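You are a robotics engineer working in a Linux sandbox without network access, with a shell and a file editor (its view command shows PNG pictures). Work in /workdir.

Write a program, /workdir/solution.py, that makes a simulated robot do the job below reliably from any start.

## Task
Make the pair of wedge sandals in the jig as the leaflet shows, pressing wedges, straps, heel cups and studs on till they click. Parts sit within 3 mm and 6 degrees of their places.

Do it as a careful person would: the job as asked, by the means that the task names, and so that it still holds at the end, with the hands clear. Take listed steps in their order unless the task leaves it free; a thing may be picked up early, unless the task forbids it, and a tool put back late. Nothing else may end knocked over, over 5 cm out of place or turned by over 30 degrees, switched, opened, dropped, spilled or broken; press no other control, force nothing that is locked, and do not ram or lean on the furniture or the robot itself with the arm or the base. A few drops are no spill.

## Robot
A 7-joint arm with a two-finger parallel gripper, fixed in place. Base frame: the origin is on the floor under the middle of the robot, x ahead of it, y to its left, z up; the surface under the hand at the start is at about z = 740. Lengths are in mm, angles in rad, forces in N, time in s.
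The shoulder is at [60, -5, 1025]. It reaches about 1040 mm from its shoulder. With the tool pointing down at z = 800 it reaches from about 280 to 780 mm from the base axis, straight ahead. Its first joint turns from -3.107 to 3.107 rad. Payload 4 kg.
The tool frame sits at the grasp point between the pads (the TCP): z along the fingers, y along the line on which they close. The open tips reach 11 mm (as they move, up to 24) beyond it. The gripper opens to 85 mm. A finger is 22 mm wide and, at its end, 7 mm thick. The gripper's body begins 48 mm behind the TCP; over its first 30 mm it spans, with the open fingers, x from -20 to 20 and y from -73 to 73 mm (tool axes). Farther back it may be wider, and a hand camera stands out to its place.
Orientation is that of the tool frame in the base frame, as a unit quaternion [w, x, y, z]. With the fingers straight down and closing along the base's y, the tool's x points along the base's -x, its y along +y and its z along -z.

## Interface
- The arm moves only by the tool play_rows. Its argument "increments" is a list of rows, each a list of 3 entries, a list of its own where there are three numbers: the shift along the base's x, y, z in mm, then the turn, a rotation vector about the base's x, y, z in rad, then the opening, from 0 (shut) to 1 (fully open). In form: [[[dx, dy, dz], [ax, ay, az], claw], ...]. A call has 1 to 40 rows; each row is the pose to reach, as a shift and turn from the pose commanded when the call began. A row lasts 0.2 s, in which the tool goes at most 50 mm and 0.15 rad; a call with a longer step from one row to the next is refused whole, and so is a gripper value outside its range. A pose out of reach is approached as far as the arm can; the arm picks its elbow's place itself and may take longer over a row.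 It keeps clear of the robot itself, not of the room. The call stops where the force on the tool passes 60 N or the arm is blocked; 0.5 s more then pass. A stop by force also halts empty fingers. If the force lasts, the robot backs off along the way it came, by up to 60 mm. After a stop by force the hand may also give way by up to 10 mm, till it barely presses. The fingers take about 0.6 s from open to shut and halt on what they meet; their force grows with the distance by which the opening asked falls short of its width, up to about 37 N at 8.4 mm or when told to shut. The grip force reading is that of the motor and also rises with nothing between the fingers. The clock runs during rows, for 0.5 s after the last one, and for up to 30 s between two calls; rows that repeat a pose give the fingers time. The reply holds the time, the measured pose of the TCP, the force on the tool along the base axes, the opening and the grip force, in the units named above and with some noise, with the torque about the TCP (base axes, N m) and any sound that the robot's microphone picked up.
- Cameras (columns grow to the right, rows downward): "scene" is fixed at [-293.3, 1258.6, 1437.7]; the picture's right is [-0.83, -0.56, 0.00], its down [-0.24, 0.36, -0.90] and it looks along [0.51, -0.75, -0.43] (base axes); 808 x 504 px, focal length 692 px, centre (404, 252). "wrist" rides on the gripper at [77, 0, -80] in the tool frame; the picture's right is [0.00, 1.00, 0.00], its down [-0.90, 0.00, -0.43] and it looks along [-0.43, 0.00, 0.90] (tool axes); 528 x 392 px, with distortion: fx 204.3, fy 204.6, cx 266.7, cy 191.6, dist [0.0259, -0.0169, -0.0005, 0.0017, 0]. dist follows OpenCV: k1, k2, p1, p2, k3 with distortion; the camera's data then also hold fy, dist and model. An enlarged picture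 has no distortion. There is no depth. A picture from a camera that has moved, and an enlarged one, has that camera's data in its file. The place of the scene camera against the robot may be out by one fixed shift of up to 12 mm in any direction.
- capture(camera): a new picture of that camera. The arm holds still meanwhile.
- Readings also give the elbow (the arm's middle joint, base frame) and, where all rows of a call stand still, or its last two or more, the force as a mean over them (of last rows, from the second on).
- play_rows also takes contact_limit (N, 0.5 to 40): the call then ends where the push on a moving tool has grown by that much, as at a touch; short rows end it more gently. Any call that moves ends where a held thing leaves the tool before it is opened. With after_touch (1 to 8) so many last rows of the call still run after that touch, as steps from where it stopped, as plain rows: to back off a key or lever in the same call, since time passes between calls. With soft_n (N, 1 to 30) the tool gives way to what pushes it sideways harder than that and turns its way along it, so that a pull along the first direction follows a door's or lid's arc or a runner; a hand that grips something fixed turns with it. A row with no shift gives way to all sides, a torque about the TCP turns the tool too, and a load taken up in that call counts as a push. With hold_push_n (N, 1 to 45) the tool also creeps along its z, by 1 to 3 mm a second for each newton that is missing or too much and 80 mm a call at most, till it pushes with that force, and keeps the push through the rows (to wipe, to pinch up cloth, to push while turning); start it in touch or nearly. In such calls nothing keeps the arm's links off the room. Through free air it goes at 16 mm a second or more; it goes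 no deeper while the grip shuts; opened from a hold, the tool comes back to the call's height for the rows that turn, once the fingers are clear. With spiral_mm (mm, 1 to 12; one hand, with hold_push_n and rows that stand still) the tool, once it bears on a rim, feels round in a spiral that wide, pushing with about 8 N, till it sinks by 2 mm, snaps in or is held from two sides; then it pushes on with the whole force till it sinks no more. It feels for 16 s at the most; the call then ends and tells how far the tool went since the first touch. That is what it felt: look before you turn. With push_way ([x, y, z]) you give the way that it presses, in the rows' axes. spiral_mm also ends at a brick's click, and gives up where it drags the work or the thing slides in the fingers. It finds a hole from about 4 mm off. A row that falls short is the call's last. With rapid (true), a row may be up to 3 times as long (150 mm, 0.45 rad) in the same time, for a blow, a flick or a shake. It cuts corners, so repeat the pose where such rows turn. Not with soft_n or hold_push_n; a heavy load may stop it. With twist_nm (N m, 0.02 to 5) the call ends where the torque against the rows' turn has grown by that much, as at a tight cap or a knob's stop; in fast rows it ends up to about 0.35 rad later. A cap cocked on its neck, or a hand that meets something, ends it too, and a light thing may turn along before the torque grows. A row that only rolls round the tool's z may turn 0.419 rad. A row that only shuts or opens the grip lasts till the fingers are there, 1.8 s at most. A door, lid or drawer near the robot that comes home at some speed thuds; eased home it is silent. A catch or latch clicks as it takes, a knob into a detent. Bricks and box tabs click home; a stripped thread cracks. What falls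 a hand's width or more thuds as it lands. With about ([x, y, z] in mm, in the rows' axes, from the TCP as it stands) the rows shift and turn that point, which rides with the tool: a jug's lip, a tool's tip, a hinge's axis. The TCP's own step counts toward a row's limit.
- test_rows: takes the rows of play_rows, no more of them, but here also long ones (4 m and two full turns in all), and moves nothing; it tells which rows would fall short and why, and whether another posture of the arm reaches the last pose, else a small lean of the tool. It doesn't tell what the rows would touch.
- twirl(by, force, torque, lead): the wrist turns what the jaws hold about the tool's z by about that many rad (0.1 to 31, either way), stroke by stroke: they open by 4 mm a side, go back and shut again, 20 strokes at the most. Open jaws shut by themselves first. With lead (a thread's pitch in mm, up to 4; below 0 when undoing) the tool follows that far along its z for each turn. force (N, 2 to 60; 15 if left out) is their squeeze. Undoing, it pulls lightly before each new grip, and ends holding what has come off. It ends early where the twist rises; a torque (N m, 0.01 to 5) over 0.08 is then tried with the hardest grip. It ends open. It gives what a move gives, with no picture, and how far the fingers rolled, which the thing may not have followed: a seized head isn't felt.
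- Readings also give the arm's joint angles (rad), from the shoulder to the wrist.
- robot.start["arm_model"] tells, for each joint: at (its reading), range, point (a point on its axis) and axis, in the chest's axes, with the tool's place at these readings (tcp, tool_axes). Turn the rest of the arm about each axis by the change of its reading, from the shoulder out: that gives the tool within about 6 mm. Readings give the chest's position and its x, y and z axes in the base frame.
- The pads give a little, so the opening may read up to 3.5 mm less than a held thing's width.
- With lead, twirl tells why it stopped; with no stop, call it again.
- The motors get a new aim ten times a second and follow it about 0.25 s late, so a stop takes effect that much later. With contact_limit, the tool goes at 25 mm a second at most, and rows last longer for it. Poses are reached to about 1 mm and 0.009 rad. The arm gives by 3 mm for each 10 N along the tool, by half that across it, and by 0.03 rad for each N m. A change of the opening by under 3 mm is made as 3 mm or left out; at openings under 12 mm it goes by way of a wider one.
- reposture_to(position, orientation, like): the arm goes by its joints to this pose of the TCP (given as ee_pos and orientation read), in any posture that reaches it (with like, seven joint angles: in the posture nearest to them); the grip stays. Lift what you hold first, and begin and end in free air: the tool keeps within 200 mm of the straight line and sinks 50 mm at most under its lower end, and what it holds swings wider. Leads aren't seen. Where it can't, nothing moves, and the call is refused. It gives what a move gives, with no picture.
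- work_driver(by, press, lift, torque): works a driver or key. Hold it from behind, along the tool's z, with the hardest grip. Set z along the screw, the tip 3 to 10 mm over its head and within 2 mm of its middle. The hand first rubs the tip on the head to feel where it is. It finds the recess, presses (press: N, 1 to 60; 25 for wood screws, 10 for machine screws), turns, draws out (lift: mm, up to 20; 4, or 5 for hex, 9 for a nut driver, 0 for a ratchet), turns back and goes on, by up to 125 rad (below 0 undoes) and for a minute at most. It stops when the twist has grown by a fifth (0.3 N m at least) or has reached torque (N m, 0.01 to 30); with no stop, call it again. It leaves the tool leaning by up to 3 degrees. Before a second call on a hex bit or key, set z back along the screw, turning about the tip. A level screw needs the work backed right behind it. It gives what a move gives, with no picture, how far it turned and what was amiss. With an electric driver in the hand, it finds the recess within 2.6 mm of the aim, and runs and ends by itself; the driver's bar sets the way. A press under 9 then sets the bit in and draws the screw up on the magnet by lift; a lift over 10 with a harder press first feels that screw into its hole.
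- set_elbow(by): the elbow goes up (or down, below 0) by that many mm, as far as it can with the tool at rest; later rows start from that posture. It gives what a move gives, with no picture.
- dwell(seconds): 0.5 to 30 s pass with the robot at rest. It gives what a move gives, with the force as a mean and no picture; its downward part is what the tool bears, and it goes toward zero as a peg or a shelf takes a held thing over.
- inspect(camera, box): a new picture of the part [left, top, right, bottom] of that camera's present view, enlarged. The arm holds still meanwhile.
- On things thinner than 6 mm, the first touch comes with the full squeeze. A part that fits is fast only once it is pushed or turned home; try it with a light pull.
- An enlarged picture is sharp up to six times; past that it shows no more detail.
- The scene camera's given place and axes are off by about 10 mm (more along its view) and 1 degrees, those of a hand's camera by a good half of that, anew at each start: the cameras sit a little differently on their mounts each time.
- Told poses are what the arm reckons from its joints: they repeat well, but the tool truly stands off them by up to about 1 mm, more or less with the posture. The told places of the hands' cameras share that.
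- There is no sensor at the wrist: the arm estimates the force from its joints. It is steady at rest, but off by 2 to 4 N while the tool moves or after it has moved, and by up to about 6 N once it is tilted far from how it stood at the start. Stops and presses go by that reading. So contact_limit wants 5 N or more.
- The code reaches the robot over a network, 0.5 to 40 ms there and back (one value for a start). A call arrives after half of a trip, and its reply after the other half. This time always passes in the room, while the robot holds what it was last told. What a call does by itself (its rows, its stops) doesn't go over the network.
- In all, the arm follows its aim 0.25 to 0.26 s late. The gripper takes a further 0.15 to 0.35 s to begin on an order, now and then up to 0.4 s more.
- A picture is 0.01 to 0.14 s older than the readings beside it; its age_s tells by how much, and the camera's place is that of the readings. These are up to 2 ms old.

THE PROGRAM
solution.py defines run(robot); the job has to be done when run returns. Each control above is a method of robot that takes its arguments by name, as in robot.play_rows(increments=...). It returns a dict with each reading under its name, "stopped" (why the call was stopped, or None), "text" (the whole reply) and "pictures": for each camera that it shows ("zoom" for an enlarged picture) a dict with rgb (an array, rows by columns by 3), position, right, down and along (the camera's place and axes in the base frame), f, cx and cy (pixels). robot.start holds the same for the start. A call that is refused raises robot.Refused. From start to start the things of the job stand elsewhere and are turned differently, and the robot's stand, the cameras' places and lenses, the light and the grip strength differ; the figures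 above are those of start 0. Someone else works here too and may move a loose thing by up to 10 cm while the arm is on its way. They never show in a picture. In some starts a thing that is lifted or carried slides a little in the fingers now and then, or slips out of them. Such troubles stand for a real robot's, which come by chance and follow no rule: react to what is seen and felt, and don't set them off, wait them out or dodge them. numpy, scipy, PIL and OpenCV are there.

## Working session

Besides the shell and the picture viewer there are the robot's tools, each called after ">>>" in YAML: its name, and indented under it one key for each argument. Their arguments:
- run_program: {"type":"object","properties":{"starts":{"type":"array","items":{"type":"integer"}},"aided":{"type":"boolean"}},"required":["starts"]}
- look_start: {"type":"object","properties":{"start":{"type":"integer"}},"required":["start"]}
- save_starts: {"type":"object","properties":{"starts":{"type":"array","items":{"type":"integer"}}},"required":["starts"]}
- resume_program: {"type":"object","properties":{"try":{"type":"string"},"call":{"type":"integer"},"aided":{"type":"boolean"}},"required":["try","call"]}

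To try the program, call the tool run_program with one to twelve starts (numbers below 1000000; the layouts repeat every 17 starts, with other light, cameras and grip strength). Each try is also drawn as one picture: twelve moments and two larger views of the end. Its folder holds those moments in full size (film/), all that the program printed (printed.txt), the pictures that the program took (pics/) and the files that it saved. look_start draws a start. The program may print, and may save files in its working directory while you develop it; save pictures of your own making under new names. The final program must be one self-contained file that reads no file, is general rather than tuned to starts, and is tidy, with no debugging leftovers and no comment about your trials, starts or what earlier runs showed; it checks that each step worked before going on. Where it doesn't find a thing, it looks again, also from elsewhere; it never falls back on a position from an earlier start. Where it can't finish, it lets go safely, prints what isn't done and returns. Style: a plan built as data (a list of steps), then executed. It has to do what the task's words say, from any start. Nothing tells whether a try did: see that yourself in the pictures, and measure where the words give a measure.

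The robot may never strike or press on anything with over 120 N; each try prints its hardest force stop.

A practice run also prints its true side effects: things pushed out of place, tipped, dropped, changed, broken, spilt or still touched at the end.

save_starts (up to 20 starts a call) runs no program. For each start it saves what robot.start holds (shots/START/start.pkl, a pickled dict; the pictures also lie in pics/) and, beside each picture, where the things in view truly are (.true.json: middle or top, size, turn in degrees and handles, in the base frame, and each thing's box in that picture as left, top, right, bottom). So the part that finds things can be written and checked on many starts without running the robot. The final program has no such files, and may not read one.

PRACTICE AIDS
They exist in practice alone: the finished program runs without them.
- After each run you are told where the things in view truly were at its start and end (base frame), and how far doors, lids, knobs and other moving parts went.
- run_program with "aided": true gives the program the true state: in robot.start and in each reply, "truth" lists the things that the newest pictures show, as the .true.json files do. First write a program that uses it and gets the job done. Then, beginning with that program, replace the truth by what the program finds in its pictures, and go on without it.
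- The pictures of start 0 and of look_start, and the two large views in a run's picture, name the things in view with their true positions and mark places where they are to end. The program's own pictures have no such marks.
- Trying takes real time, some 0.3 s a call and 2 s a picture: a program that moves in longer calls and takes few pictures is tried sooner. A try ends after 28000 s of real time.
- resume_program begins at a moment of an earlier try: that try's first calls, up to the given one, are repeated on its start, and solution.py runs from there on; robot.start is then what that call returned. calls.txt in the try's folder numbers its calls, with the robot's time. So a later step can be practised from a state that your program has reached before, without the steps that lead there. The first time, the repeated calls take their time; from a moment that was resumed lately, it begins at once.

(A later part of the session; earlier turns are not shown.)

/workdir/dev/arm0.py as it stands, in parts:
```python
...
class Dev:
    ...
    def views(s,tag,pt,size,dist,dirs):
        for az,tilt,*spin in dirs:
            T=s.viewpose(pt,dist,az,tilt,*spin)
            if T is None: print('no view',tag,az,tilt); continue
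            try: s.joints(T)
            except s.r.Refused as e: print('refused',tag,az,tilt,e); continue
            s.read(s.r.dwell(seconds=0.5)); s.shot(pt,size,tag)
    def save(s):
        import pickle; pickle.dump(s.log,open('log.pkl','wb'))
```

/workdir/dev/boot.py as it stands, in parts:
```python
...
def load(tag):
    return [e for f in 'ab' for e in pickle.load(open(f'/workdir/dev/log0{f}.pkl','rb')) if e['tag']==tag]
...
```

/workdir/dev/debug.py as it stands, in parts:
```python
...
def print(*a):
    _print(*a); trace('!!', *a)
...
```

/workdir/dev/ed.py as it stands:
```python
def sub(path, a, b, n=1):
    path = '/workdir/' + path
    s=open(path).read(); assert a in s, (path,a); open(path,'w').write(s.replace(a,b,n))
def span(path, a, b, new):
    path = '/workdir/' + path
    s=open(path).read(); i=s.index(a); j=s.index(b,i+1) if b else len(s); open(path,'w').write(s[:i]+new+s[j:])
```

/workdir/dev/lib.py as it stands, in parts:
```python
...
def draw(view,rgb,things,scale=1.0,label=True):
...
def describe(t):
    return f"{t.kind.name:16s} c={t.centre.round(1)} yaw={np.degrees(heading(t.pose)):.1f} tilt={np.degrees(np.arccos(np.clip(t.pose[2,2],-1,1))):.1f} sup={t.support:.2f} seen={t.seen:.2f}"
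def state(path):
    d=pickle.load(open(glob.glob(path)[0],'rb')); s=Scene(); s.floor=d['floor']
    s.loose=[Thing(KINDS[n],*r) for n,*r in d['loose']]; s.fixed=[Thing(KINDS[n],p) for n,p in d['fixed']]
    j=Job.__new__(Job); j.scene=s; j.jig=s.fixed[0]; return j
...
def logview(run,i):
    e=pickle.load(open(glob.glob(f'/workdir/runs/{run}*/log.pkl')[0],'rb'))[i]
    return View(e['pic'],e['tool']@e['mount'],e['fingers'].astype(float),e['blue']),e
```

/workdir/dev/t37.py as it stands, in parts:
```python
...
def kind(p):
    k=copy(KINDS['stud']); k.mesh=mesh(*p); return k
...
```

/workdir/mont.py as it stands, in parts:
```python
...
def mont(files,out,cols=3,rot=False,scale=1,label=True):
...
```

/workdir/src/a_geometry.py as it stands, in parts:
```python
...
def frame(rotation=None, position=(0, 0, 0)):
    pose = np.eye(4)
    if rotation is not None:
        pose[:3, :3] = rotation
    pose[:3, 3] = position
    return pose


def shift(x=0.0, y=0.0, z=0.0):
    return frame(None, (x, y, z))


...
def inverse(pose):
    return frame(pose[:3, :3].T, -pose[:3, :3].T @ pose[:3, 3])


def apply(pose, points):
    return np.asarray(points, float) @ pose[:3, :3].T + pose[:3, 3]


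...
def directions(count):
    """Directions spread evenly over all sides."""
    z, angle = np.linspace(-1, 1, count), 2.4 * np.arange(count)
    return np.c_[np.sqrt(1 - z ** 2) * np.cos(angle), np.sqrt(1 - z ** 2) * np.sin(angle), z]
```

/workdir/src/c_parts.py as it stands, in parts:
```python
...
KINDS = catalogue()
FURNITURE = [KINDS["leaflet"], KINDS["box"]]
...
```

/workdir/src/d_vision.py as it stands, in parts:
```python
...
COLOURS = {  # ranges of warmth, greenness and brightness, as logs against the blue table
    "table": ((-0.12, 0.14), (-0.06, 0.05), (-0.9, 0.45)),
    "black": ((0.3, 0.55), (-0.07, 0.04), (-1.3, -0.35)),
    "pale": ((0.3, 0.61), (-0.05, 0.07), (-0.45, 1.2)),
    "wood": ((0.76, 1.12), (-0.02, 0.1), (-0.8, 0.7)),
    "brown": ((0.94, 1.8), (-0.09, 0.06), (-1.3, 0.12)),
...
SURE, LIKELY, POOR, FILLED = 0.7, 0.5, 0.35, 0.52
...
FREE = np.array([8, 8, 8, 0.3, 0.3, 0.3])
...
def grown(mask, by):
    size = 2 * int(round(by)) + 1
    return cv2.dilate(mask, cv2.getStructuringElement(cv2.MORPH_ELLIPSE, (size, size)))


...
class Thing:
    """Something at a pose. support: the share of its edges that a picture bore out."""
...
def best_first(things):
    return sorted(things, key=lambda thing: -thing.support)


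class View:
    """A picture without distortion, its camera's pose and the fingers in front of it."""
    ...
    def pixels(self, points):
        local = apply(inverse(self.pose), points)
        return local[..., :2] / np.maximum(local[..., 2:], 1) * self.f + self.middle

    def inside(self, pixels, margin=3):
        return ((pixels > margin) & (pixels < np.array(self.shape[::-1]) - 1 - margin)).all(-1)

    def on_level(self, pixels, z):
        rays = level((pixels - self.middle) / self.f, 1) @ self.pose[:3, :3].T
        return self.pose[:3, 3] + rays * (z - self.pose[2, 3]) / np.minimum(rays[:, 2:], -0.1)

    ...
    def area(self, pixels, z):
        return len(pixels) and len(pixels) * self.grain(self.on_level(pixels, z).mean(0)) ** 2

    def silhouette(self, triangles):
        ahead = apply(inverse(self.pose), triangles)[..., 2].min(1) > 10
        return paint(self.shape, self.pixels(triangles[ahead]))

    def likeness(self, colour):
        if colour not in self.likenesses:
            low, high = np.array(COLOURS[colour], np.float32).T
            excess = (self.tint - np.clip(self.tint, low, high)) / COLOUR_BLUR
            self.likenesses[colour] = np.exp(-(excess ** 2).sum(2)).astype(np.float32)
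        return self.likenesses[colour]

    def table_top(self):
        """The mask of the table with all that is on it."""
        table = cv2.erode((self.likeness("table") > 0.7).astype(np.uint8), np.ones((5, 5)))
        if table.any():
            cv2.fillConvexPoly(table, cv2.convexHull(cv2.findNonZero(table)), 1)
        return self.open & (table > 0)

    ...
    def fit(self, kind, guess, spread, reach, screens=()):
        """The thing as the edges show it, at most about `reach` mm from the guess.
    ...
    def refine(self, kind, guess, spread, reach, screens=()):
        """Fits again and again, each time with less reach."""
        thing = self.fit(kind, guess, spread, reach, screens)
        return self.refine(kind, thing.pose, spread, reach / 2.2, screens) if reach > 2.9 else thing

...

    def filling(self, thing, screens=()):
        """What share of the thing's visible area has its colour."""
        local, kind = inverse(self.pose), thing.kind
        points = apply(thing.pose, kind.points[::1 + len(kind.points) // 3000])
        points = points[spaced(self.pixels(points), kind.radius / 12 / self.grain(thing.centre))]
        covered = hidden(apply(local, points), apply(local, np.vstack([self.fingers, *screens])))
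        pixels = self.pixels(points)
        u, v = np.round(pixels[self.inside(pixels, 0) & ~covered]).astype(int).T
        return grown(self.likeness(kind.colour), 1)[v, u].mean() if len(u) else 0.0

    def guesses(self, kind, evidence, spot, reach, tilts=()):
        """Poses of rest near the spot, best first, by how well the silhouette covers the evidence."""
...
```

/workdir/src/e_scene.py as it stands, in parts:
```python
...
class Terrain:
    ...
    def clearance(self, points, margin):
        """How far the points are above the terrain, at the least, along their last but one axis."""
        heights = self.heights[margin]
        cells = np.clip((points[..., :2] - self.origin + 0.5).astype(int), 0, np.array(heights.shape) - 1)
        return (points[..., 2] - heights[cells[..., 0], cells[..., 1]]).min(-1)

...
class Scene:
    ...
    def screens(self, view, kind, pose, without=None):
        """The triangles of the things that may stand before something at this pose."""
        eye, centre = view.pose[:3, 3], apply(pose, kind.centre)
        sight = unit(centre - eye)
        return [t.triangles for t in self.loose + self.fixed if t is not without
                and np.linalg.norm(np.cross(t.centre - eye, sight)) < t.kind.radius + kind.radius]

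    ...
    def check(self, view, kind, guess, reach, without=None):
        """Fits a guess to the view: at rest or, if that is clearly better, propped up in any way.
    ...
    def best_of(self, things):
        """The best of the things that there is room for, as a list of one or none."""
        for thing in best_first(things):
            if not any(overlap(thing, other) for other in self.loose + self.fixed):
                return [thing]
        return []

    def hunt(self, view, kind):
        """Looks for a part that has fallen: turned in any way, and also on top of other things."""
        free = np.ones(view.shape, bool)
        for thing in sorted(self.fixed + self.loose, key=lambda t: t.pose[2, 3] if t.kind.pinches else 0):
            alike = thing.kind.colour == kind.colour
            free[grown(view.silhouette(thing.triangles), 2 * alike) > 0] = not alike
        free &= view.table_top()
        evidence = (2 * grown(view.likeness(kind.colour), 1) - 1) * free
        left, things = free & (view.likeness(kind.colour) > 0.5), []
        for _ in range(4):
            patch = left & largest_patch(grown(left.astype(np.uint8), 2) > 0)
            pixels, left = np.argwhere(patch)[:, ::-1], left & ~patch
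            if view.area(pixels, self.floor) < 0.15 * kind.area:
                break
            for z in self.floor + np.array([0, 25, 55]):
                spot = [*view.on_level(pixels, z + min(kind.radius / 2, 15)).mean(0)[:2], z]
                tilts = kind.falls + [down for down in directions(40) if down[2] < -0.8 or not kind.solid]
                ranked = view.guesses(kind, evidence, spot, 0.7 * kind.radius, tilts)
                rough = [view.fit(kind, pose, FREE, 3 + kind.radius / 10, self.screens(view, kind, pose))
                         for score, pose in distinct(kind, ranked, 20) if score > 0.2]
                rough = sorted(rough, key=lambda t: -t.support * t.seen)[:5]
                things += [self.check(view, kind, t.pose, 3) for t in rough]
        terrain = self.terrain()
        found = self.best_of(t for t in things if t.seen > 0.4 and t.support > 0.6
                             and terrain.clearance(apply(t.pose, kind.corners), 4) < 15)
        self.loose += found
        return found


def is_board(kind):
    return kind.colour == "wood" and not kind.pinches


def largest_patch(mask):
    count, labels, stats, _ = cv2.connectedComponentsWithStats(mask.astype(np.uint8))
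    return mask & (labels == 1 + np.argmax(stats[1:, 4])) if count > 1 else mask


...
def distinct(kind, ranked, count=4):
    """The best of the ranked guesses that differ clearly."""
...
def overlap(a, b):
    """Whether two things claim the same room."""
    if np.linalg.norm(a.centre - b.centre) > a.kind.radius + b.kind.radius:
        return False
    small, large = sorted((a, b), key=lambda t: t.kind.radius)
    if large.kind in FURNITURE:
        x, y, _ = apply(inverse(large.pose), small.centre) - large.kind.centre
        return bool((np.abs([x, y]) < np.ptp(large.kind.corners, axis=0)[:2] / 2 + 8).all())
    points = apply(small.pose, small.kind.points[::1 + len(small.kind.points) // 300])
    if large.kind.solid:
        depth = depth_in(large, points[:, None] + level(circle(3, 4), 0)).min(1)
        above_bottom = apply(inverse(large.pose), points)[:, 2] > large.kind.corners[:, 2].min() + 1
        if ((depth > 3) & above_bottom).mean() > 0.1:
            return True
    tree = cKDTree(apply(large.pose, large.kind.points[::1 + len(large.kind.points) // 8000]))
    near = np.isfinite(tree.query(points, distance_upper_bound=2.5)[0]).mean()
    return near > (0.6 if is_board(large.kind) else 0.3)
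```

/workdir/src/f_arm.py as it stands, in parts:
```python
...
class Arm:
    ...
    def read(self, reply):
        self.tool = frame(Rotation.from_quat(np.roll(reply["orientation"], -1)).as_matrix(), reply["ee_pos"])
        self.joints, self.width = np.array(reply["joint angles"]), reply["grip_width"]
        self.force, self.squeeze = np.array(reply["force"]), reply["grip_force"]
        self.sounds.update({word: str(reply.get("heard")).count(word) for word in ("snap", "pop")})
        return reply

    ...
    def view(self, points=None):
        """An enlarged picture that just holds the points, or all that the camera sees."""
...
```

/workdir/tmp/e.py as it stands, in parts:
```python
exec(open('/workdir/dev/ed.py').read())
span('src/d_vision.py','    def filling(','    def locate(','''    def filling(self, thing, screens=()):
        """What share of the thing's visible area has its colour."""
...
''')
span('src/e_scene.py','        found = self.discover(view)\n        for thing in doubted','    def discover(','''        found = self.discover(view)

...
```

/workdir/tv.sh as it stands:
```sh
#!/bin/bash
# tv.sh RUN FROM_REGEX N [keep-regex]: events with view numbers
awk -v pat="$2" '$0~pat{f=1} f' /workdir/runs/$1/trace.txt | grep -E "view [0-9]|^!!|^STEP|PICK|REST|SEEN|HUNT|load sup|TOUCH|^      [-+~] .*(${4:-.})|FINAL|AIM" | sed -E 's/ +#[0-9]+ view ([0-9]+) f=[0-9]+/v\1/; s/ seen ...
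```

```bash
cd /workdir && ./tv.sh 043_start36 "STEP 13" 30 heel; grep -B6 -A3 "left the tool" runs/043_start36/trace.txt | cut -c1-200 | tail -22; ./tv.sh 043_start37 "STEP 18" 60 stud
```

```text
STEP 13 right heel cup call=472 t=884 cpu=174
v120 v121  PICK heel cup c=[598 67.9 760] yaw=55.1 tilt=0.1 sup=0.83 w=55.6 lean=0
v122 !! right heel cup: INJECTED: the held thing left the tool
v123  + heel cup c=[629 -56.4 761. ] yaw=88.7 tilt=179 sup=0.86
v124 v125 v126  PICK heel cup c=[630 -56. 760] yaw=89.5 tilt=179 sup=0.80 w=55.6 lean=13
v127 v128  load sup=0.82 moved [ 0.59 -0.66 -0.29] [ 0. -0.3 0.3]
v129  load sup=0.79 moved [ 0.03 -0.11 0.03] [-0. -0.1 -0.1]
 REST [ 351 -476 782] [ 71.05 109 71.42] price=62.0
v130  + heel cup c=[ 349 -473 758] yaw=114 tilt=89.7 sup=0.90
 - heel cup c=[ 364 -468 758] yaw=116 tilt=90.0 sup=0.20
v131  PICK heel cup c=[ 349 -473 758] yaw=114 tilt=89.7 sup=0.89 w=9.4 lean=38
v132 !! right heel cup: stopped in row 19: the held thing left the tool; the commanded pose is now the measured one
v133  HUNT heel cup 0s []
v134  HUNT heel cup 0s []
v135  HUNT heel cup 0s []
v136  HUNT heel cup 14s []
v137  HUNT heel cup 0s []
v138  HUNT heel cup 8s []
v139  HUNT heel cup 32s ['heel cup c=[388 65. 813] yaw=88.4 tilt=85.2 sup=0.68']
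 + heel cup c=[388 65. 813] yaw=88.4 tilt=85.2 sup=0.68
v140 v141  HUNT heel cup 15s []
v142  HUNT heel cup 0s []
v143  HUNT heel cup 0s []
v144  HUNT heel cup 9s []
v145  HUNT heel cup 34s ['heel cup c=[523 40.2 817] yaw=43.3 tilt=35.6 sup=0.62']
 + heel cup c=[523 40.2 817] yaw=43.3 tilt=35.6 sup=0.62
v146  - heel cup c=[523 40.2 817] yaw=43.3 tilt=35.6 sup=0.00
v147  HUNT heel cup 8s []
v148  HUNT heel cup 0s []
v149  HUNT heel cup 0s []
   #478 900.1s play[3] d=[ -0.1  -0.  -24.2]  p=[589.4, 73.9, 812.7] F=[0.2, 0.3, 0.9] w=66.0/0   
   #479 view 122 f=939
   #480 902.4s play[8] d=[  0.    0.  -35.4] {'contact_limit': 6} p=[589.6, 74.3, 777.7] F=[-0.2, 0.5, -0.9] w=66.0/0   
   #481 903.7s play[1] d=[0. 0. 0.]  p=[589.6, 74.5, 778.2] F=[0.1, 0.3, 0.4] w=52.4/14   
   #482 905.0s play[4] d=[ 0.  0. 25.]  p=[590.0, 74.0, 803.2] F=[0.2, 1.6, -2.0] w=52.4/14   
   #483 907.7s play[10] d=[-81.8 -70.4  76. ]  p=[507.3, 3.7, 878.8] F=[1.5, -0.3, 0.1] w=66.8/0 q=[-0.7  0.9 -1.2  1.7  0.9  1.2  0.8]  
!! right heel cup: INJECTED: the held thing left the tool
   #484 908.4s play[1] d=[0. 0. 0.]  p=[507.6, 3.9, 878.8] F=[1.8, -0.3, 0.0] w=66.8/0   
   #485 909.7s play[4] d=[ 0.   0.  31.3]  p=[507.9, 3.8, 910.4] F=[0.3, 0.3, -0.8] w=66.8/0   
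   #486 912.9s play[13] d=[-54.2  -3.4  70. ]  p=[453.8, 0.6, 980.3] F=[0.6, 0.2, -1.3] w=70.8/0 q=[-0.8  0.4 -1.   1.8  0.4  1.  -0.4]  
--
  PICK heel cup         c=[ 349.5 -473.2  758.3] yaw=114.2 tilt=89.7 sup=0.89 seen=1.00 w=9.4 lean=38 goal=[ 359.42 -444.64  775.37]
   #514 967.6s play[2] d=[  0.1   0.1 -12. ]  p=[359.5, -444.0, 823.2] F=[0.5, -0.7, 2.2] w=19.2/0   
   #515 view 132 f=839
   #516 970.5s play[11] d=[ -0.   -0.1 -47.9] {'contact_limit': 6} p=[358.7, -444.5, 775.3] F=[1.2, -1.3, 0.7] w=19.2/0   
   #517 971.6s play[1] d=[0. 0. 0.]  p=[359.4, -445.0, 777.8] F=[0.7, -0.3, 3.1] w=7.2/43   
   #518 972.9s play[4] d=[ 0.  0. 25.]  p=[358.8, -444.5, 800.9] F=[0.2, -0.6, -1.0] w=7.2/43   
   #519 977.2s play[21] d=[-23.4 -24.8  -1.2]  p=[336.1, -469.3, 835.9] F=[-0.8, 1.1, 0.8] w=0.0/30 q=[-1.8  1.5 -1.3  1.   0.4  1.5  1.8] stopped in row 19: the held thing left the tool; the command 
!! right heel cup: stopped in row 19: the held thing left the tool; the commanded pose is now the measured one
   #520 978.3s play[1] d=[0. 0. 0.]  p=[335.9, -469.3, 835.7] F=[-0.9, 0.3, 0.2] w=20.0/0   {'heard': 'thud, thud'}
   #521 980.0s play[6] d=[ 0.   0.  74.4]  p=[335.5, -469.0, 910.6] F=[0.5, 1.2, -2.1] w=20.0/0   
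   #522 982.9s play[11] d=[-13.2  28.2  70.6]  p=[323.0, -440.9, 981.3] F=[1.2, 0.8, -1.0] w=70.4/0 q=[-1.6  0.6 -0.9  1.4  0.6  1.2  0.6]  
STEP 18 left stud call=847 t=1943 cpu=562
v231  PICK stud c=[ 677 -240 746] yaw=18.3 tilt=0.0 sup=0.84 w=14.9 lean=0
v232 !! left stud: INJECTED: the held thing left the tool
v233  HUNT stud 12s []
v234  HUNT stud 9s []
v235  HUNT stud 6s []
v236  HUNT stud 12s []
v237  PICK stud c=[750 303 746] yaw=5.4 tilt=0.0 sup=0.90 w=14.9 lean=13
v238 !! left stud: stopped in row 8: the held thing left the tool; the commanded pose is now the measured one
v239  + stud c=[735 297. 746] yaw=13.5 tilt=0.0 sup=0.90
v240 v241  PICK stud c=[736 297. 746] yaw=16.5 tilt=0.0 sup=0.76 w=14.9 lean=13
v242 v243  load sup=0.71 moved [ 0.23 -0.48 -0.55] [ 0.1 -0.1 -0.3]
v244  load sup=0.75 moved [ 0.12 -0. -0.24] [ 0.7 -0.1 -2. ]
v245  load sup=0.78 moved [-0.02 -0.04 0.04] [0.1 0.1 0.1]
 AIMED
v246  SEEN [0.76 0.89 1.55] [ 0.05 0.32 -1.8 ] mis=2.0 sup=0.87
STEP 19 right stud call=903 t=2072 cpu=612
v247  HUNT stud 12s []
v248  HUNT stud 9s []
v249  HUNT stud 0s []
v250  HUNT stud 0s []
v251  HUNT stud 5s []
v252  HUNT stud 0s []
v253  HUNT stud 3s []
v254  HUNT stud 9s []
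v255  HUNT stud 5s []
v256  HUNT stud 0s []
v257  HUNT stud 0s []
v258  HUNT stud 0s []
v259  HUNT stud 0s []
v260  HUNT stud 11s []
v261  HUNT stud 3s []
v262  HUNT stud 6s []
v263  HUNT stud 13s []
v264  HUNT stud 5s []
v265  HUNT stud 0s []
v266  HUNT stud 0s []
v267  HUNT stud 0s []
v268  HUNT stud 0s []
v269  HUNT stud 0s []
v270  HUNT stud 0s []
v271  HUNT stud 12s ['stud c=[ 602. -123 749] yaw=32.1 tilt=53.6 sup=0.81']
 + stud c=[ 602. -123 749] yaw=32.1 tilt=53.6 sup=0.81
v272  - stud c=[ 602. -123 749] yaw=32.1 tilt=53.6 sup=0.00
v273  HUNT stud 5s []
v274  HUNT stud 7s []
v275  HUNT stud 0s []
v276  HUNT stud 0s []
v277  HUNT stud 0s []
v278  HUNT stud 12s []
v279  HUNT stud 5s []
v280  HUNT stud 5s []
v281  HUNT stud 0s []
v282  HUNT stud 0s []
v283  HUNT stud 0s []
v284  HUNT stud 14s ['stud c=[580 195 764] yaw=-177 tilt=90.0 sup=0.70']
 + stud c=[580 195 764] yaw=-177 tilt=90.0 sup=0.70
v285 v286  - stud c=[580 195 764] yaw=-177 tilt=90.0 sup=0.00
v287  HUNT stud 10s []
v288  HUNT stud 8s []
```

```bash
cd /workdir && cat dev/show.py; python3 dev/show.py 043_start33 125 126 127 130 143 187 -c 3
```

```text
# show.py RUN i j k ... : logged views with their fits
exec(open('/workdir/dev/lib.py').read())
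import argparse; p=argparse.ArgumentParser(); p.add_argument('run'); p.add_argument('i',nargs='*',type=int); p.add_argument('-c',type=int,default=3); p.add_argument('-s',type=float,default=1); p.add_argument('-n',action='store_true'); a=p.parse_args()
L=pickle.load(open(glob.glob(f'/workdir/runs/{a.run}*/log.pkl')[0],'rb')); ims=[]
for i in a.i or range(len(L)):
    e=L[i]; v=View(e['pic'],e['tool']@e['mount'],e['fingers'].astype(float),e['blue'])
    im=draw(v,e['pic']['rgb'],[] if a.n else [Thing(KINDS[n],p,s) for n,p,s in e['fits']],a.s); cv2.putText(im,str(i),(3,14),0,.5,(0,255,255)); ims.append(im)
mont(ims,'/workdir/tmp/a.png',a.c)
```

View /workdir/tmp/a.png

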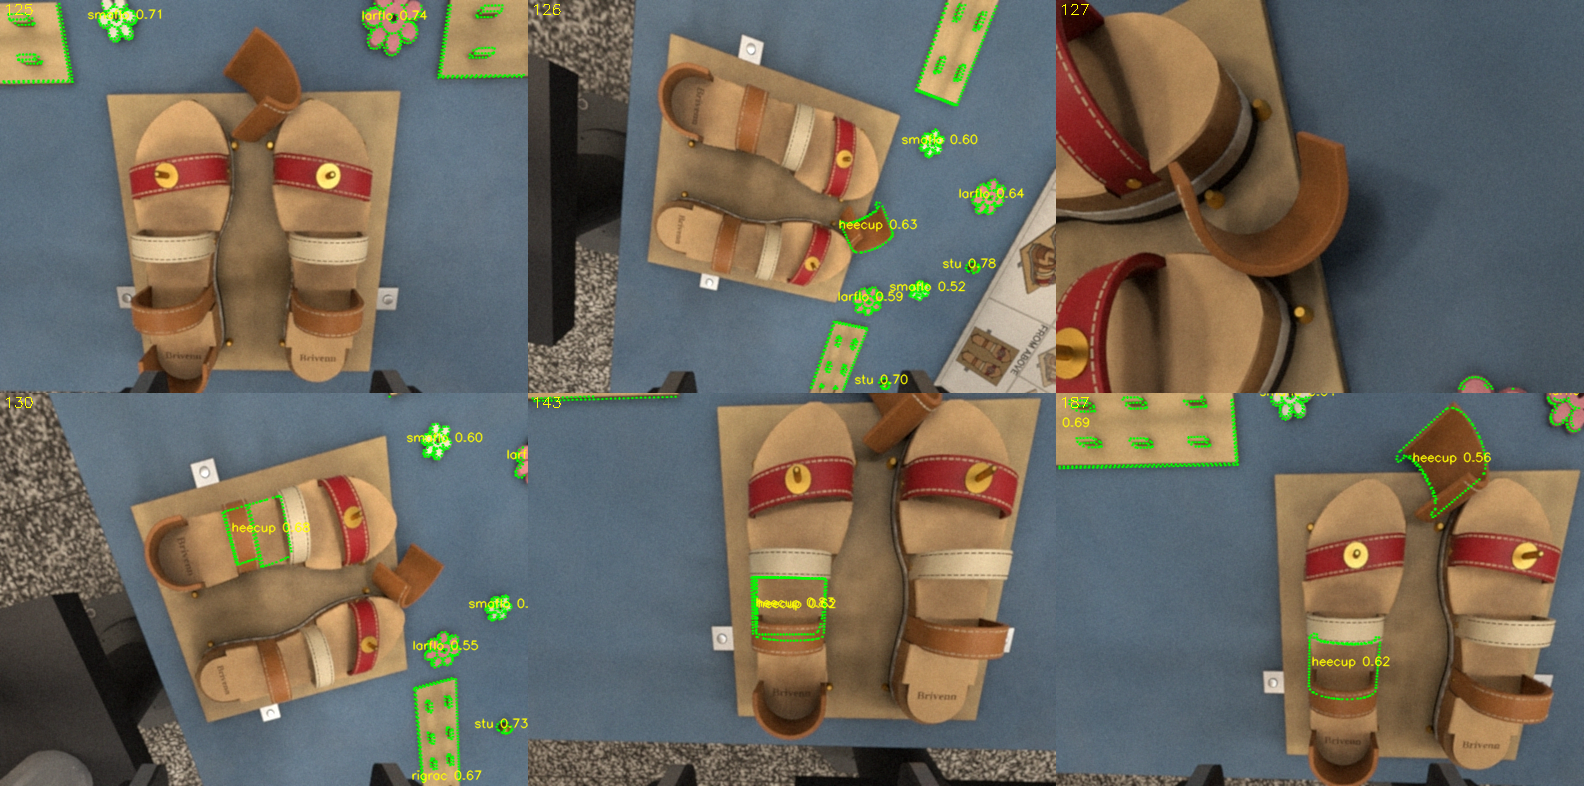

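```bash
cd /workdir && grep -B3 -A3 "left stud: INJ" runs/043_start37/trace.txt | cut -c1-200; ./tv.sh 043_start37 "STEP 19" 400 stud | grep -v "HUNT.*\[\]" | head -40; python3 dev/show.py 043_start37 233 234 235 236 271 284 -c 3
```

```text
   #853 1951.5s play[1] d=[0. 0. 0.]  p=[677.4, -240.8, 766.3] F=[1.9, 1.2, 1.9] w=14.7/42   
   #854 1952.8s play[4] d=[ 0.  0. 25.]  p=[678.0, -240.5, 791.6] F=[-0.1, 0.7, -0.5] w=14.7/42   
   #855 1955.5s play[10] d=[ 6.7 82.2 40.2]  p=[684.9, -158.6, 832.3] F=[1.0, 0.5, 1.5] w=28.5/0 q=[-0.5  1.1 -0.6  0.9  0.5  1.3 -0.2]  
!! left stud: INJECTED: the held thing left the tool
   #856 1956.7s play[1] d=[0. 0. 0.]  p=[684.7, -158.3, 831.8] F=[1.5, 0.5, 1.1] w=25.6/0   
   #857 1958.7s play[7] d=[ 0.   0.  77.9]  p=[684.9, -158.5, 910.1] F=[1.4, 1.5, 0.5] w=25.6/0   
   #858 1960.4s play[3] d=[-52.8   6.3  60.9]  p=[631.5, -151.8, 970.5] F=[0.9, 1.2, 1.5] w=70.4/0   
STEP 19 right stud call=903 t=2072 cpu=612
v271  HUNT stud 12s ['stud c=[ 602. -123 749] yaw=32.1 tilt=53.6 sup=0.81']
 + stud c=[ 602. -123 749] yaw=32.1 tilt=53.6 sup=0.81
v272  - stud c=[ 602. -123 749] yaw=32.1 tilt=53.6 sup=0.00
v284  HUNT stud 14s ['stud c=[580 195 764] yaw=-177 tilt=90.0 sup=0.70']
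 + stud c=[580 195 764] yaw=-177 tilt=90.0 sup=0.70
v285 v286  - stud c=[580 195 764] yaw=-177 tilt=90.0 sup=0.00
v294  HUNT stud 20s ['stud c=[363 120 763] yaw=165 tilt=90.0 sup=0.66']
 + stud c=[363 120 763] yaw=165 tilt=90.0 sup=0.66
v295  - stud c=[363 120 763] yaw=165 tilt=90.0 sup=0.00
v335  HUNT stud 5s ['stud c=[ 805 -143 746] yaw=15.8 tilt=0.0 sup=0.64']
 + stud c=[ 805 -143 746] yaw=15.8 tilt=0.0 sup=0.64
v336  ~ 15.5 stud c=[ 802 -144 747] yaw=9.2 tilt=90.0 sup=0.86
v337 v338 v339 v340 v341 v342 v343 v344 v345 !! right stud: the stud can't be taken
v346 v347 v348 v349 v350 v351 v352 v353 v354 v355 v356 !! right stud: the stud can't be taken
v357 v358 v359 v360 v361 v362 v363 v364 v365 v366 v367 !! right stud: the stud can't be taken
v368 v369 v370 v371 v372 v373 v374 v375 v376 v377 v378 !! right stud: the stud can't be taken
v379 v380 v381 v382 v383 v384 v385 v386 v387 v388 v389 !! right stud: the stud can't be taken
v390 v391 v392 v393 v394 v395 v396 v397 v398 v399 v400 !! right stud: the stud can't be taken
v401 v402 v403 v404 v405 v406 v407 v408 v409 v410 v411 !! right stud: the stud can't be taken
v412 v413 v414 v415 v416 v417 v418 v419 v420 v421 v422 !! right stud: the stud can't be taken
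!! Stopped: the right stud would not go on
!! Not done: right stud
```

View /workdir/tmp/a.png

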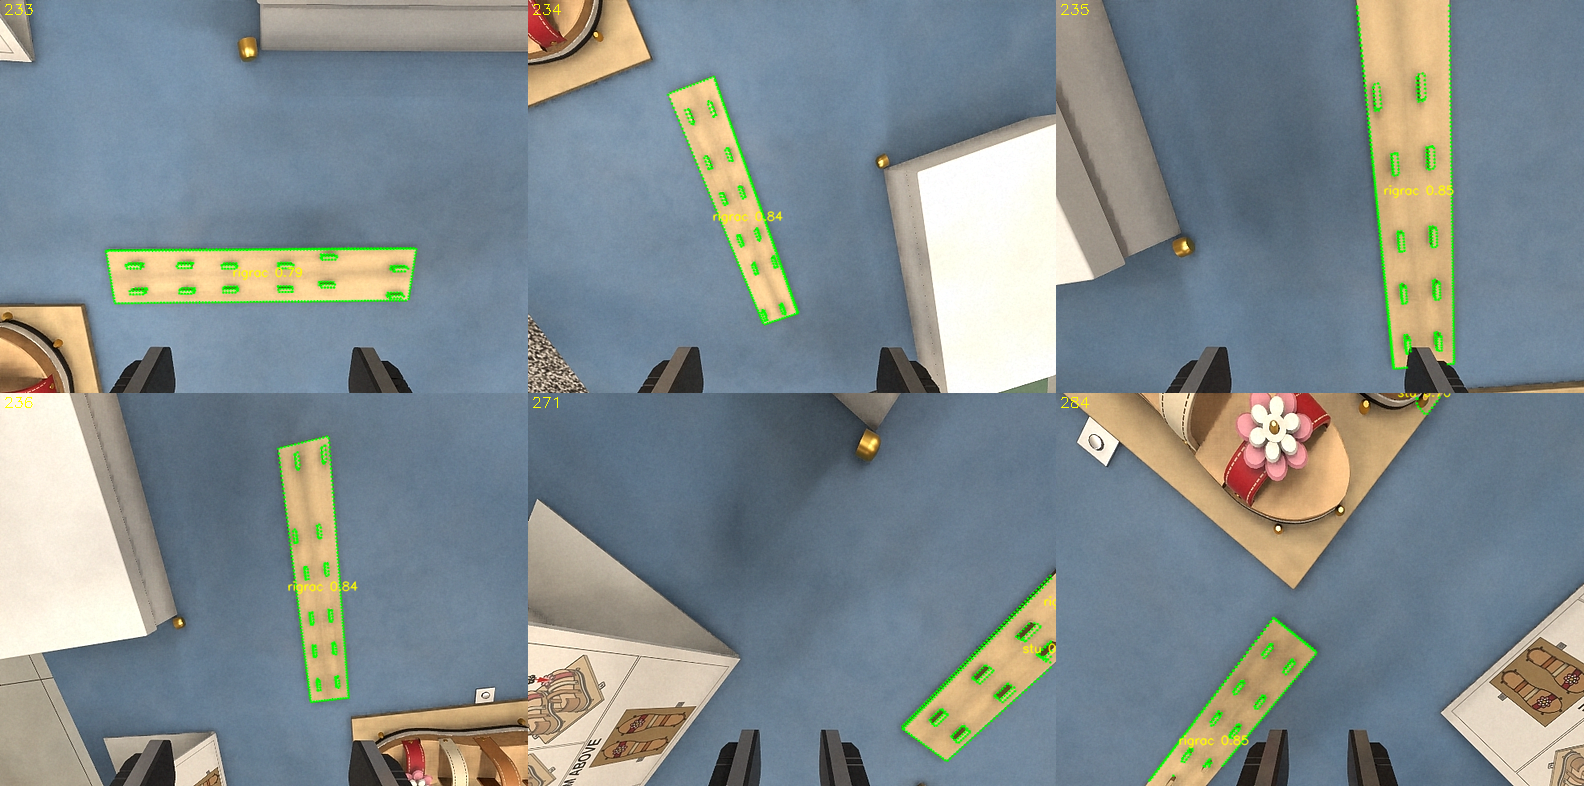

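```bash
cd /workdir && cat dev/t30.py; cat > dev/t40.py <<'E'
exec(open('/workdir/dev/lib.py').read()); cv2.setNumThreads(1)
j=state('runs/043_start33/state_13.pkl'); sc=j.scene; K=KINDS['heel cup']; sc.loose=[t for t in sc.loose if t.kind is not K]
v,e=logview('043_start33',127); v2,e2=logview('043_start33',125)
c=np.array([529,139,779.]); R=Rotation.random(400,random_state=0).as_matrix(); res=[]
for r in R:
    p=shift(*c)@frame(r)@shift(*-K.centre); res.append(v2.fit(K,p,FREE,7,sc.screens(v2,K,p)))
res=best_first(res)[:12]
res=best_first(v2.refine(K,t.pose,FREE,3,sc.screens(v2,K,t.pose)) for t in res)
for t in res[:6]:
    u=v.refine(K,t.pose,FREE,5,sc.screens(v,K,t.pose)); print(describe(t),'|',describe(u), round(v2.filling(t,sc.screens(v2,K,t.pose)),2))
np.save('tmp/cup33.npy',res[0].pose)
ims=[draw(v2,e2['pic']['rgb'],res[:1]),draw(v,e['pic']['rgb'],res[:1])]+[cv2.cvtColor((x.likeness('brown')*255).astype(np.uint8),cv2.COLOR_GRAY2BGR) for x in (v2,v)]
mont(ims,'tmp/a.png',2)
E
time python3 dev/t40.py
```

```text
# replay updates: t30.py RUN STATE views...
exec(open('/workdir/dev/lib.py').read())
j=state(f'runs/{sys.argv[1]}/state_{sys.argv[2]}.pkl'); sc=j.scene; ims=[]
for i in sys.argv[3:]:
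    v,e=logview(sys.argv[1],int(i)); old={t:t.pose for t in sc.loose}; t0=time.process_time(); sc.update(v); print('view',i,f'{time.process_time()-t0:.1f}s')
    for t in sc.loose:
        if t not in old: print('  +',describe(t))
        elif mismatch(t.kind,old[t],t.pose)>2: print('  ~',describe(t))
    for t in old:
        if t not in sc.loose: print('  -',describe(t))
    ims.append(draw(v,e['pic']['rgb'],sc.loose))
mont(ims,'/workdir/tmp/a.png',3)
heel cup         c=[527.8 138.7 782.6] yaw=11.6 tilt=51.7 sup=0.66 seen=1.00 | heel cup         c=[529.9 138.9 778.7] yaw=13.2 tilt=51.9 sup=0.63 seen=1.00 0.91
heel cup         c=[527.  138.7 776.5] yaw=7.4 tilt=65.0 sup=0.52 seen=0.93 | heel cup         c=[528.3 138.2 775.5] yaw=15.0 tilt=68.8 sup=0.15 seen=0.88 0.9
heel cup         c=[527.3 138.5 775.3] yaw=-171.7 tilt=114.2 sup=0.51 seen=0.92 | heel cup         c=[529.5 136.  778.1] yaw=178.4 tilt=117.7 sup=0.24 seen=1.00 0.92
heel cup         c=[526.5 140.1 778.9] yaw=167.5 tilt=119.7 sup=0.50 seen=0.97 | heel cup         c=[530.8 134.7 785.6] yaw=168.5 tilt=112.0 sup=0.12 seen=1.00 0.93
heel cup         c=[526.2 138.3 778.1] yaw=3.5 tilt=62.1 sup=0.49 seen=0.97 | heel cup         c=[528.6 134.2 782.5] yaw=5.8 tilt=68.4 sup=0.12 seen=0.96 0.92
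heel cup         c=[535.1 138.9 767.6] yaw=-147.3 tilt=123.7 sup=0.48 seen=0.83 | heel cup         c=[532.9 139.8 771.6] yaw=-151.4 tilt=120.4 sup=0.25 seen=0.94 0.85
real	0m8.613s
user	0m8.758s
sys	0m0.165s
```

View /workdir/tmp/a.png

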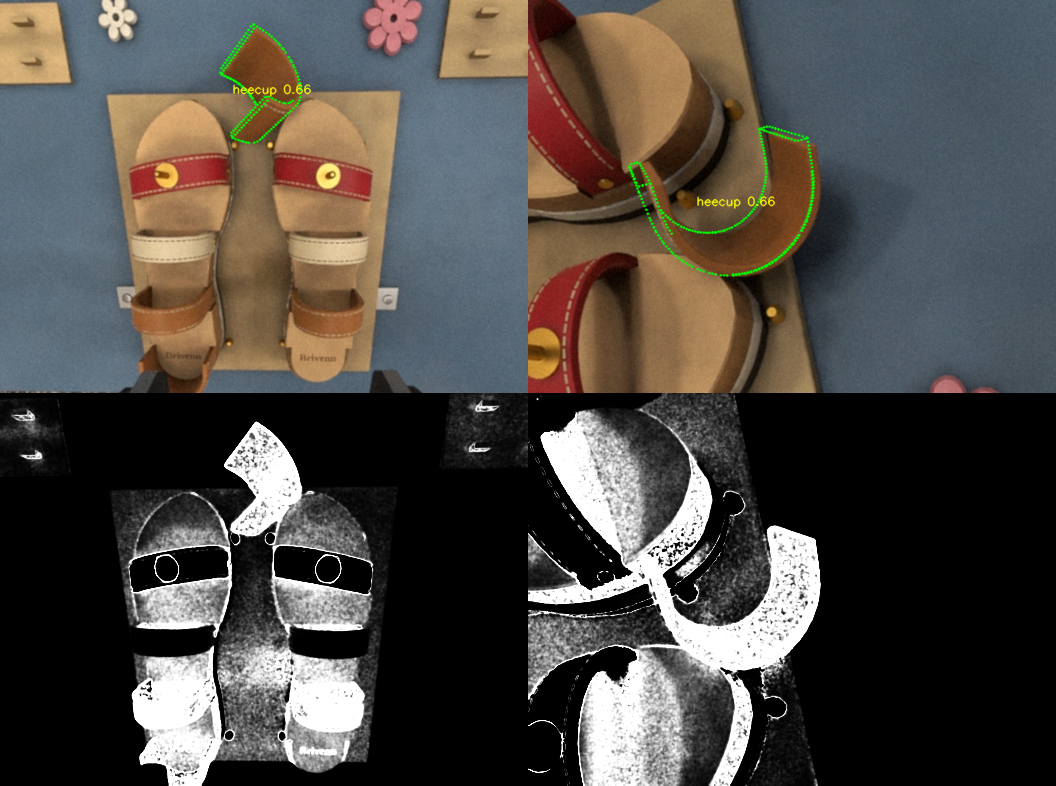

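```bash
cd /workdir && cat > dev/t41.py <<'E'
exec(open('/workdir/dev/lib.py').read()); cv2.setNumThreads(1)
def labels(v,things):
    T=np.vstack([t.triangles for t in things]); L=np.concatenate([[i]*len(t.triangles) for i,t in enumerate(things)])
    lab=np.full(v.shape,-1); zb=np.zeros(v.shape); loc=apply(inverse(v.pose),T); px=v.pixels(T)
    for tri,p,l in zip(loc,px,L):
        if tri[:,2].min()<10 or np.linalg.det(tri)>-1e-3: continue
        lo=np.floor(p.min(0)).clip(0).astype(int); hi=np.minimum(np.ceil(p.max(0))+1,v.shape[::-1]).astype(int)
        if (hi<=lo).any(): continue
        u,w=np.meshgrid(np.arange(lo[0],hi[0]),np.arange(lo[1],hi[1])); r=np.dstack([(u-v.middle[0])/v.f,(w-v.middle[1])/v.f,1+0*u]); s=r@np.linalg.inv(tri)
        ok=(s>=0).all(2)&(s.sum(2)>zb[w,u]); zb[w[ok],u[ok]]=s.sum(2)[ok]; lab[w[ok],u[ok]]=l
    return lab
if __name__=='__main__':
  for run in sorted(glob.glob('runs/042_start*'))+['runs/037_start10','runs/037_start24']:
    sc=state(run+'/state_20.pkl').scene; n=pickle.load(open(run+'/state_20.pkl','rb'))['n']
    e=[e for e in pickle.load(open(run+'/log.pkl','rb')) if e['n']>n][0]; v=View(e['pic'],e['tool']@e['mount'],e['fingers'].astype(float),e['blue'])
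    lab=labels(v,sc.fixed); out=run[-7:]
    for name in ('jig','wedge','heel cup','instep'):
        m=np.isin(lab,[i for i,t in enumerate(sc.fixed) if name in t.kind.name]); m=cv2.erode(m.astype(np.uint8),np.ones((5,5)))>0
        T=cv2.blur(v.tint,(3,3))[m&v.open]; out+=f' | {name[:5]} w{np.percentile(T[:,0],[10,50,90])} g{np.percentile(T[:,1],[10,90])}'
    print(out)
E
time python3 dev/t41.py
```

```text
start18 | jig w[0.79 0.81 0.83] g[0.03 0.06] | wedge w[0.88 0.9  1.  ] g[0.02 0.05] | heel  w[1.21 1.44 1.56] g[0.02 0.08] | inste w[1.08 1.27 1.47] g[0.01 0.07]
start20 | jig w[0.77 0.83 0.85] g[0.02 0.05] | wedge w[0.84 0.88 1.06] g[-0.04  0.06] | heel  w[1.12 1.4  1.51] g[0.03 0.07] | inste w[0.99 1.18 1.43] g[0.02 0.09]
start21 | jig w[0.8  0.82 0.85] g[0.03 0.06] | wedge w[0.89 0.91 1.01] g[0.02 0.05] | heel  w[1.24 1.45 1.59] g[0.02 0.08] | inste w[1.07 1.28 1.51] g[0.01 0.08]
start25 | jig w[0.79 0.82 0.85] g[0.03 0.06] | wedge w[0.89 0.91 1.02] g[0.02 0.05] | heel  w[1.22 1.46 1.58] g[0.02 0.08] | inste w[1.06 1.29 1.49] g[0.01 0.07]
start26 | jig w[0.79 0.82 0.86] g[0.03 0.06] | wedge w[0.87 0.9  1.02] g[0.01 0.04] | heel  w[1.2  1.44 1.56] g[0.01 0.07] | inste w[1.07 1.28 1.48] g[0.   0.07]
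start27 | jig w[0.79 0.82 0.86] g[0.03 0.05] | wedge w[0.9  0.92 1.  ] g[0.02 0.05] | heel  w[1.25 1.47 1.61] g[0.02 0.09] | inste w[1.05 1.27 1.51] g[-0.    0.07]
start28 | jig w[0.81 0.83 0.85] g[0.03 0.06] | wedge w[0.9  0.92 1.  ] g[0.02 0.05] | heel  w[1.22 1.48 1.66] g[0.02 0.1 ] | inste w[1.04 1.28 1.53] g[0.   0.08]
start29 | jig w[0.79 0.81 0.83] g[0.03 0.06] | wedge w[0.87 0.9  1.  ] g[0.02 0.05] | heel  w[1.17 1.41 1.58] g[0.02 0.07] | inste w[1.05 1.28 1.52] g[-0.    0.07]
start10 | jig w[0.79 0.81 0.86] g[0.03 0.05] | wedge w[0.89 0.91 0.99] g[0.01 0.04] | heel  w[1.26 1.46 1.57] g[0.02 0.08] | inste w[1.07 1.28 1.48] g[0.   0.07]
start24 | jig w[0.8  0.82 0.84] g[0.03 0.06] | wedge w[0.89 0.91 1.01] g[0.02 0.05] | heel  w[1.2  1.47 1.64] g[0.02 0.1 ] | inste w[1.07 1.3  1.54] g[0.01 0.09]
real	0m7.494s
user	0m6.188s
sys	0m0.808s
```

```bash
cd /workdir && cat > dev/t42.py <<'E'
exec(open('/workdir/dev/lib.py').read()); cv2.setNumThreads(1)
for run in sorted(glob.glob('runs/04[23]_start*')):
    F={0.94:[],1.0:[],1.05:[],1.1:[]}
    for e in pickle.load(open(run+'/log.pkl','rb'))[:125]:
        ts=[Thing(KINDS[n],p,s) for n,p,s in e['fits'] if KINDS[n].colour=='brown' and s>0.7]
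        if not ts: continue
        v=View(e['pic'],e['tool']@e['mount'],e['fingers'].astype(float),e['blue'])
        ts=[t for t in ts if v.inside(v.pixels(apply(t.pose,t.kind.corners))).all()]
        for b in F:
            COLOURS['brown']=((b,1.8),*COLOURS['brown'][1:]); v.likenesses={}
            F[b]+=[v.filling(t) for t in ts]
    print(run[-7:],len(F[1.0]),*[f'{b}:{np.percentile(f,[0,10,50])}' for b,f in F.items()],flush=True)
E
time python3 dev/t42.py
```

```text
start18 19 0.94:[0.45 0.64 0.81] 1.0:[0.43 0.54 0.76] 1.05:[0.32 0.42 0.69] 1.1:[0.22 0.29 0.65]
start20 29 0.94:[0.37 0.66 0.85] 1.0:[0.34 0.52 0.79] 1.05:[0.23 0.37 0.75] 1.1:[0.1  0.3  0.72]
start21 30 0.94:[0.39 0.7  0.83] 1.0:[0.36 0.61 0.77] 1.05:[0.35 0.51 0.71] 1.1:[0.23 0.34 0.67]
start25 22 0.94:[0.41 0.66 0.87] 1.0:[0.37 0.58 0.8 ] 1.05:[0.35 0.48 0.73] 1.1:[0.31 0.35 0.67]
start26 23 0.94:[0.62 0.65 0.84] 1.0:[0.49 0.59 0.8 ] 1.05:[0.35 0.56 0.75] 1.1:[0.21 0.51 0.66]
start27 19 0.94:[0.58 0.65 0.83] 1.0:[0.53 0.59 0.79] 1.05:[0.46 0.51 0.76] 1.1:[0.28 0.47 0.72]
start28 19 0.94:[0.64 0.67 0.81] 1.0:[0.54 0.59 0.74] 1.05:[0.45 0.52 0.68] 1.1:[0.33 0.38 0.63]
start29 28 0.94:[0.43 0.72 0.89] 1.0:[0.38 0.62 0.87] 1.05:[0.35 0.54 0.83] 1.1:[0.32 0.44 0.77]
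start31 27 0.94:[0.39 0.63 0.82] 1.0:[0.33 0.53 0.77] 1.05:[0.29 0.44 0.72] 1.1:[0.26 0.33 0.67]
start32 23 0.94:[0.41 0.63 0.84] 1.0:[0.4  0.5  0.79] 1.05:[0.35 0.39 0.73] 1.1:[0.22 0.26 0.68]
start33 29 0.94:[0.65 0.73 0.84] 1.0:[0.52 0.66 0.8 ] 1.05:[0.37 0.54 0.71] 1.1:[0.22 0.41 0.66]
start34 22 0.94:[0.41 0.68 0.8 ] 1.0:[0.35 0.58 0.75] 1.05:[0.32 0.48 0.7 ] 1.1:[0.3  0.41 0.64]
start35 24 0.94:[0.47 0.67 0.81] 1.0:[0.45 0.56 0.75] 1.05:[0.32 0.44 0.68] 1.1:[0.16 0.37 0.63]
start36 28 0.94:[0.43 0.7  0.87] 1.0:[0.38 0.62 0.83] 1.05:[0.35 0.46 0.79] 1.1:[0.21 0.36 0.73]
start37 28 0.94:[0.38 0.73 0.84] 1.0:[0.35 0.64 0.79] 1.05:[0.34 0.52 0.76] 1.1:[0.28 0.39 0.71]
start38 23 0.94:[0.42 0.64 0.75] 1.0:[0.4  0.49 0.66] 1.05:[0.3  0.36 0.59] 1.1:[0.13 0.22 0.48]
real	0m31.638s
user	0m28.745s
sys	0m1.987s
```

```bash
cd /workdir && python3 - <<'E'
exec(open('dev/ed.py').read())
span('src/e_scene.py','    def hunt(self','def is_board','''    def expected(self, view, colour):
        """How well the known things account for each pixel, should it have this colour."""
        expected = np.zeros(view.shape, np.float32)
        for thing in sorted(self.fixed + self.loose, key=lambda t: t.pose[2, 3] if t.kind.pinches else 0):
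            alike = thing.kind.colour == colour or thing.kind in FURNITURE
            mask = grown(view.silhouette(thing.triangles), 2 * alike) > 0
            own = np.maximum(view.likeness(thing.kind.colour)[mask], alike)
            expected[mask] = own if thing.kind.solid else np.maximum(own, expected[mask])
        return np.maximum(expected, ~view.table_top())

    def hunt(self, view, kind):
        """Looks for a part that has fallen: turned in any way, and also on top of other things."""
        likeness, expected = view.likeness(kind.colour), self.expected(view, kind.colour)
        evidence = (grown(likeness, 1) * (2 - expected) - 1) * view.open
        surprise = likeness * (1 - expected)
        left, things = surprise > 0.5, []
        for _ in range(4):
            patch = left & largest_patch(grown(left.astype(np.uint8), 2) > 0)
            pixels, left = np.argwhere(patch)[:, ::-1], left & ~patch
            if view.area(pixels, self.floor) < 0.15 * kind.area:
                break
            for z in self.floor + np.array([0, 25, 55]):
                spot = [*view.on_level(pixels, z + min(kind.radius / 2, 15)).mean(0)[:2], z]
                tilts = kind.falls + [down for down in directions(40) if down[2] < -0.8 or not kind.solid]
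                ranked = view.guesses(kind, evidence, spot, 0.7 * kind.radius, tilts)
                rough = [view.fit(kind, pose, FREE, 3 + kind.radius / 10, self.screens(view, kind, pose))
                         for score, pose in distinct(kind, ranked, 20) if score > 0.2]
                rough = sorted(rough, key=lambda t: -t.support * t.seen)[:5]
                things += [self.check(view, kind, t.pose, 3) for t in rough]
        terrain = self.terrain()
        found = self.best_of(t for t in things if t.seen > 0.4 and t.support > 0.55
                             and view.filling(t, self.screens(view, kind, t.pose), surprise) > FILLED / 2
                             and terrain.clearance(apply(t.pose, kind.corners), 4) < 15)
        self.loose += found
        return found


''')
sub('src/d_vision.py','''    def filling(self, thing, screens=()):
        """What share of the thing's visible area has its colour."""''','''    def filling(self, thing, screens=(), likeness=None):
        """What share of the thing's visible area has its colour, or some other likeness."""''')
sub('src/d_vision.py','''        return grown(self.likeness(kind.colour), 1)[v, u].mean() if len(u) else 0.0''','''        likeness = self.likeness(kind.colour) if likeness is None else likeness
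        return grown(likeness, 1)[v, u].mean() if len(u) else 0.0''')
sub('src/e_scene.py','''        return bool((np.abs([x, y]) < np.ptp(large.kind.corners, axis=0)[:2] / 2 + 8).all())''','''        margin = 8 if small.kind.colour == large.kind.colour else -3
        return bool((np.abs([x, y]) < np.ptp(large.kind.corners, axis=0)[:2] / 2 + margin).all())''')
E
cat > dev/t43.py <<'E'
# hunts: t43.py RUN STATE KIND views...
import os; os.environ['OPENBLAS_NUM_THREADS']='1'
exec(open('/workdir/dev/lib.py').read()); cv2.setNumThreads(1)
run,K=sys.argv[1],KINDS[sys.argv[3]]; L=pickle.load(open(f'runs/{run}/log.pkl','rb'))
def one(i):
    sc=state(f'runs/{run}/state_{sys.argv[2]}.pkl').scene; e=L[int(i)]; v=View(e['pic'],e['tool']@e['mount'],e['fingers'].astype(float),e['blue'])
    sc.loose=[t for t in sc.loose if t.kind is not K]; sc.upset.add(K); t0=time.process_time(); f=sc.hunt(v,K)
    print(i,f'{time.process_time()-t0:.0f}s',[describe(t) for t in f],flush=True); sc.loose=[t for t in sc.loose if t.kind is not K]
    lk=v.likeness(K.colour); ev=(grown(lk,1)*(2-sc.expected(v,K.colour))-1)*v.open
    return [draw(v,e['pic']['rgb'],f,.75),cv2.resize(cv2.cvtColor(((ev+1)*127).astype(np.uint8),cv2.COLOR_GRAY2BGR),None,fx=.75,fy=.75)]
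if __name__=='__main__':
    import multiprocessing as mp
    with mp.Pool(2) as p: mont(sum(p.map(one,sys.argv[4:],1),[]),'tmp/a.png',4)
E
time python3 dev/t43.py 043_start33 13 "heel cup" 125 126 127 128 129 130 137 143
```

```text
126 16s ['heel cup         c=[530.1 138.6 775.4] yaw=10.3 tilt=52.4 sup=0.68 seen=0.97']
125 24s ['heel cup         c=[528.3 138.  777. ] yaw=-170.0 tilt=127.8 sup=0.82 seen=1.00']
127 22s ['heel cup         c=[529.  139.4 777.2] yaw=10.9 tilt=52.3 sup=0.80 seen=1.00']
128 35s ['heel cup         c=[528.3 138.7 777.9] yaw=-169.9 tilt=128.0 sup=0.72 seen=1.00']
129 25s ['heel cup         c=[527.9 138.1 779.5] yaw=-170.2 tilt=127.6 sup=0.70 seen=1.00']
130 16s ['heel cup         c=[528.2 140.5 781.9] yaw=12.2 tilt=52.6 sup=0.67 seen=1.00']
137 29s []
143 31s []
real	1m50.782s
user	3m18.743s
sys	0m0.579s
```

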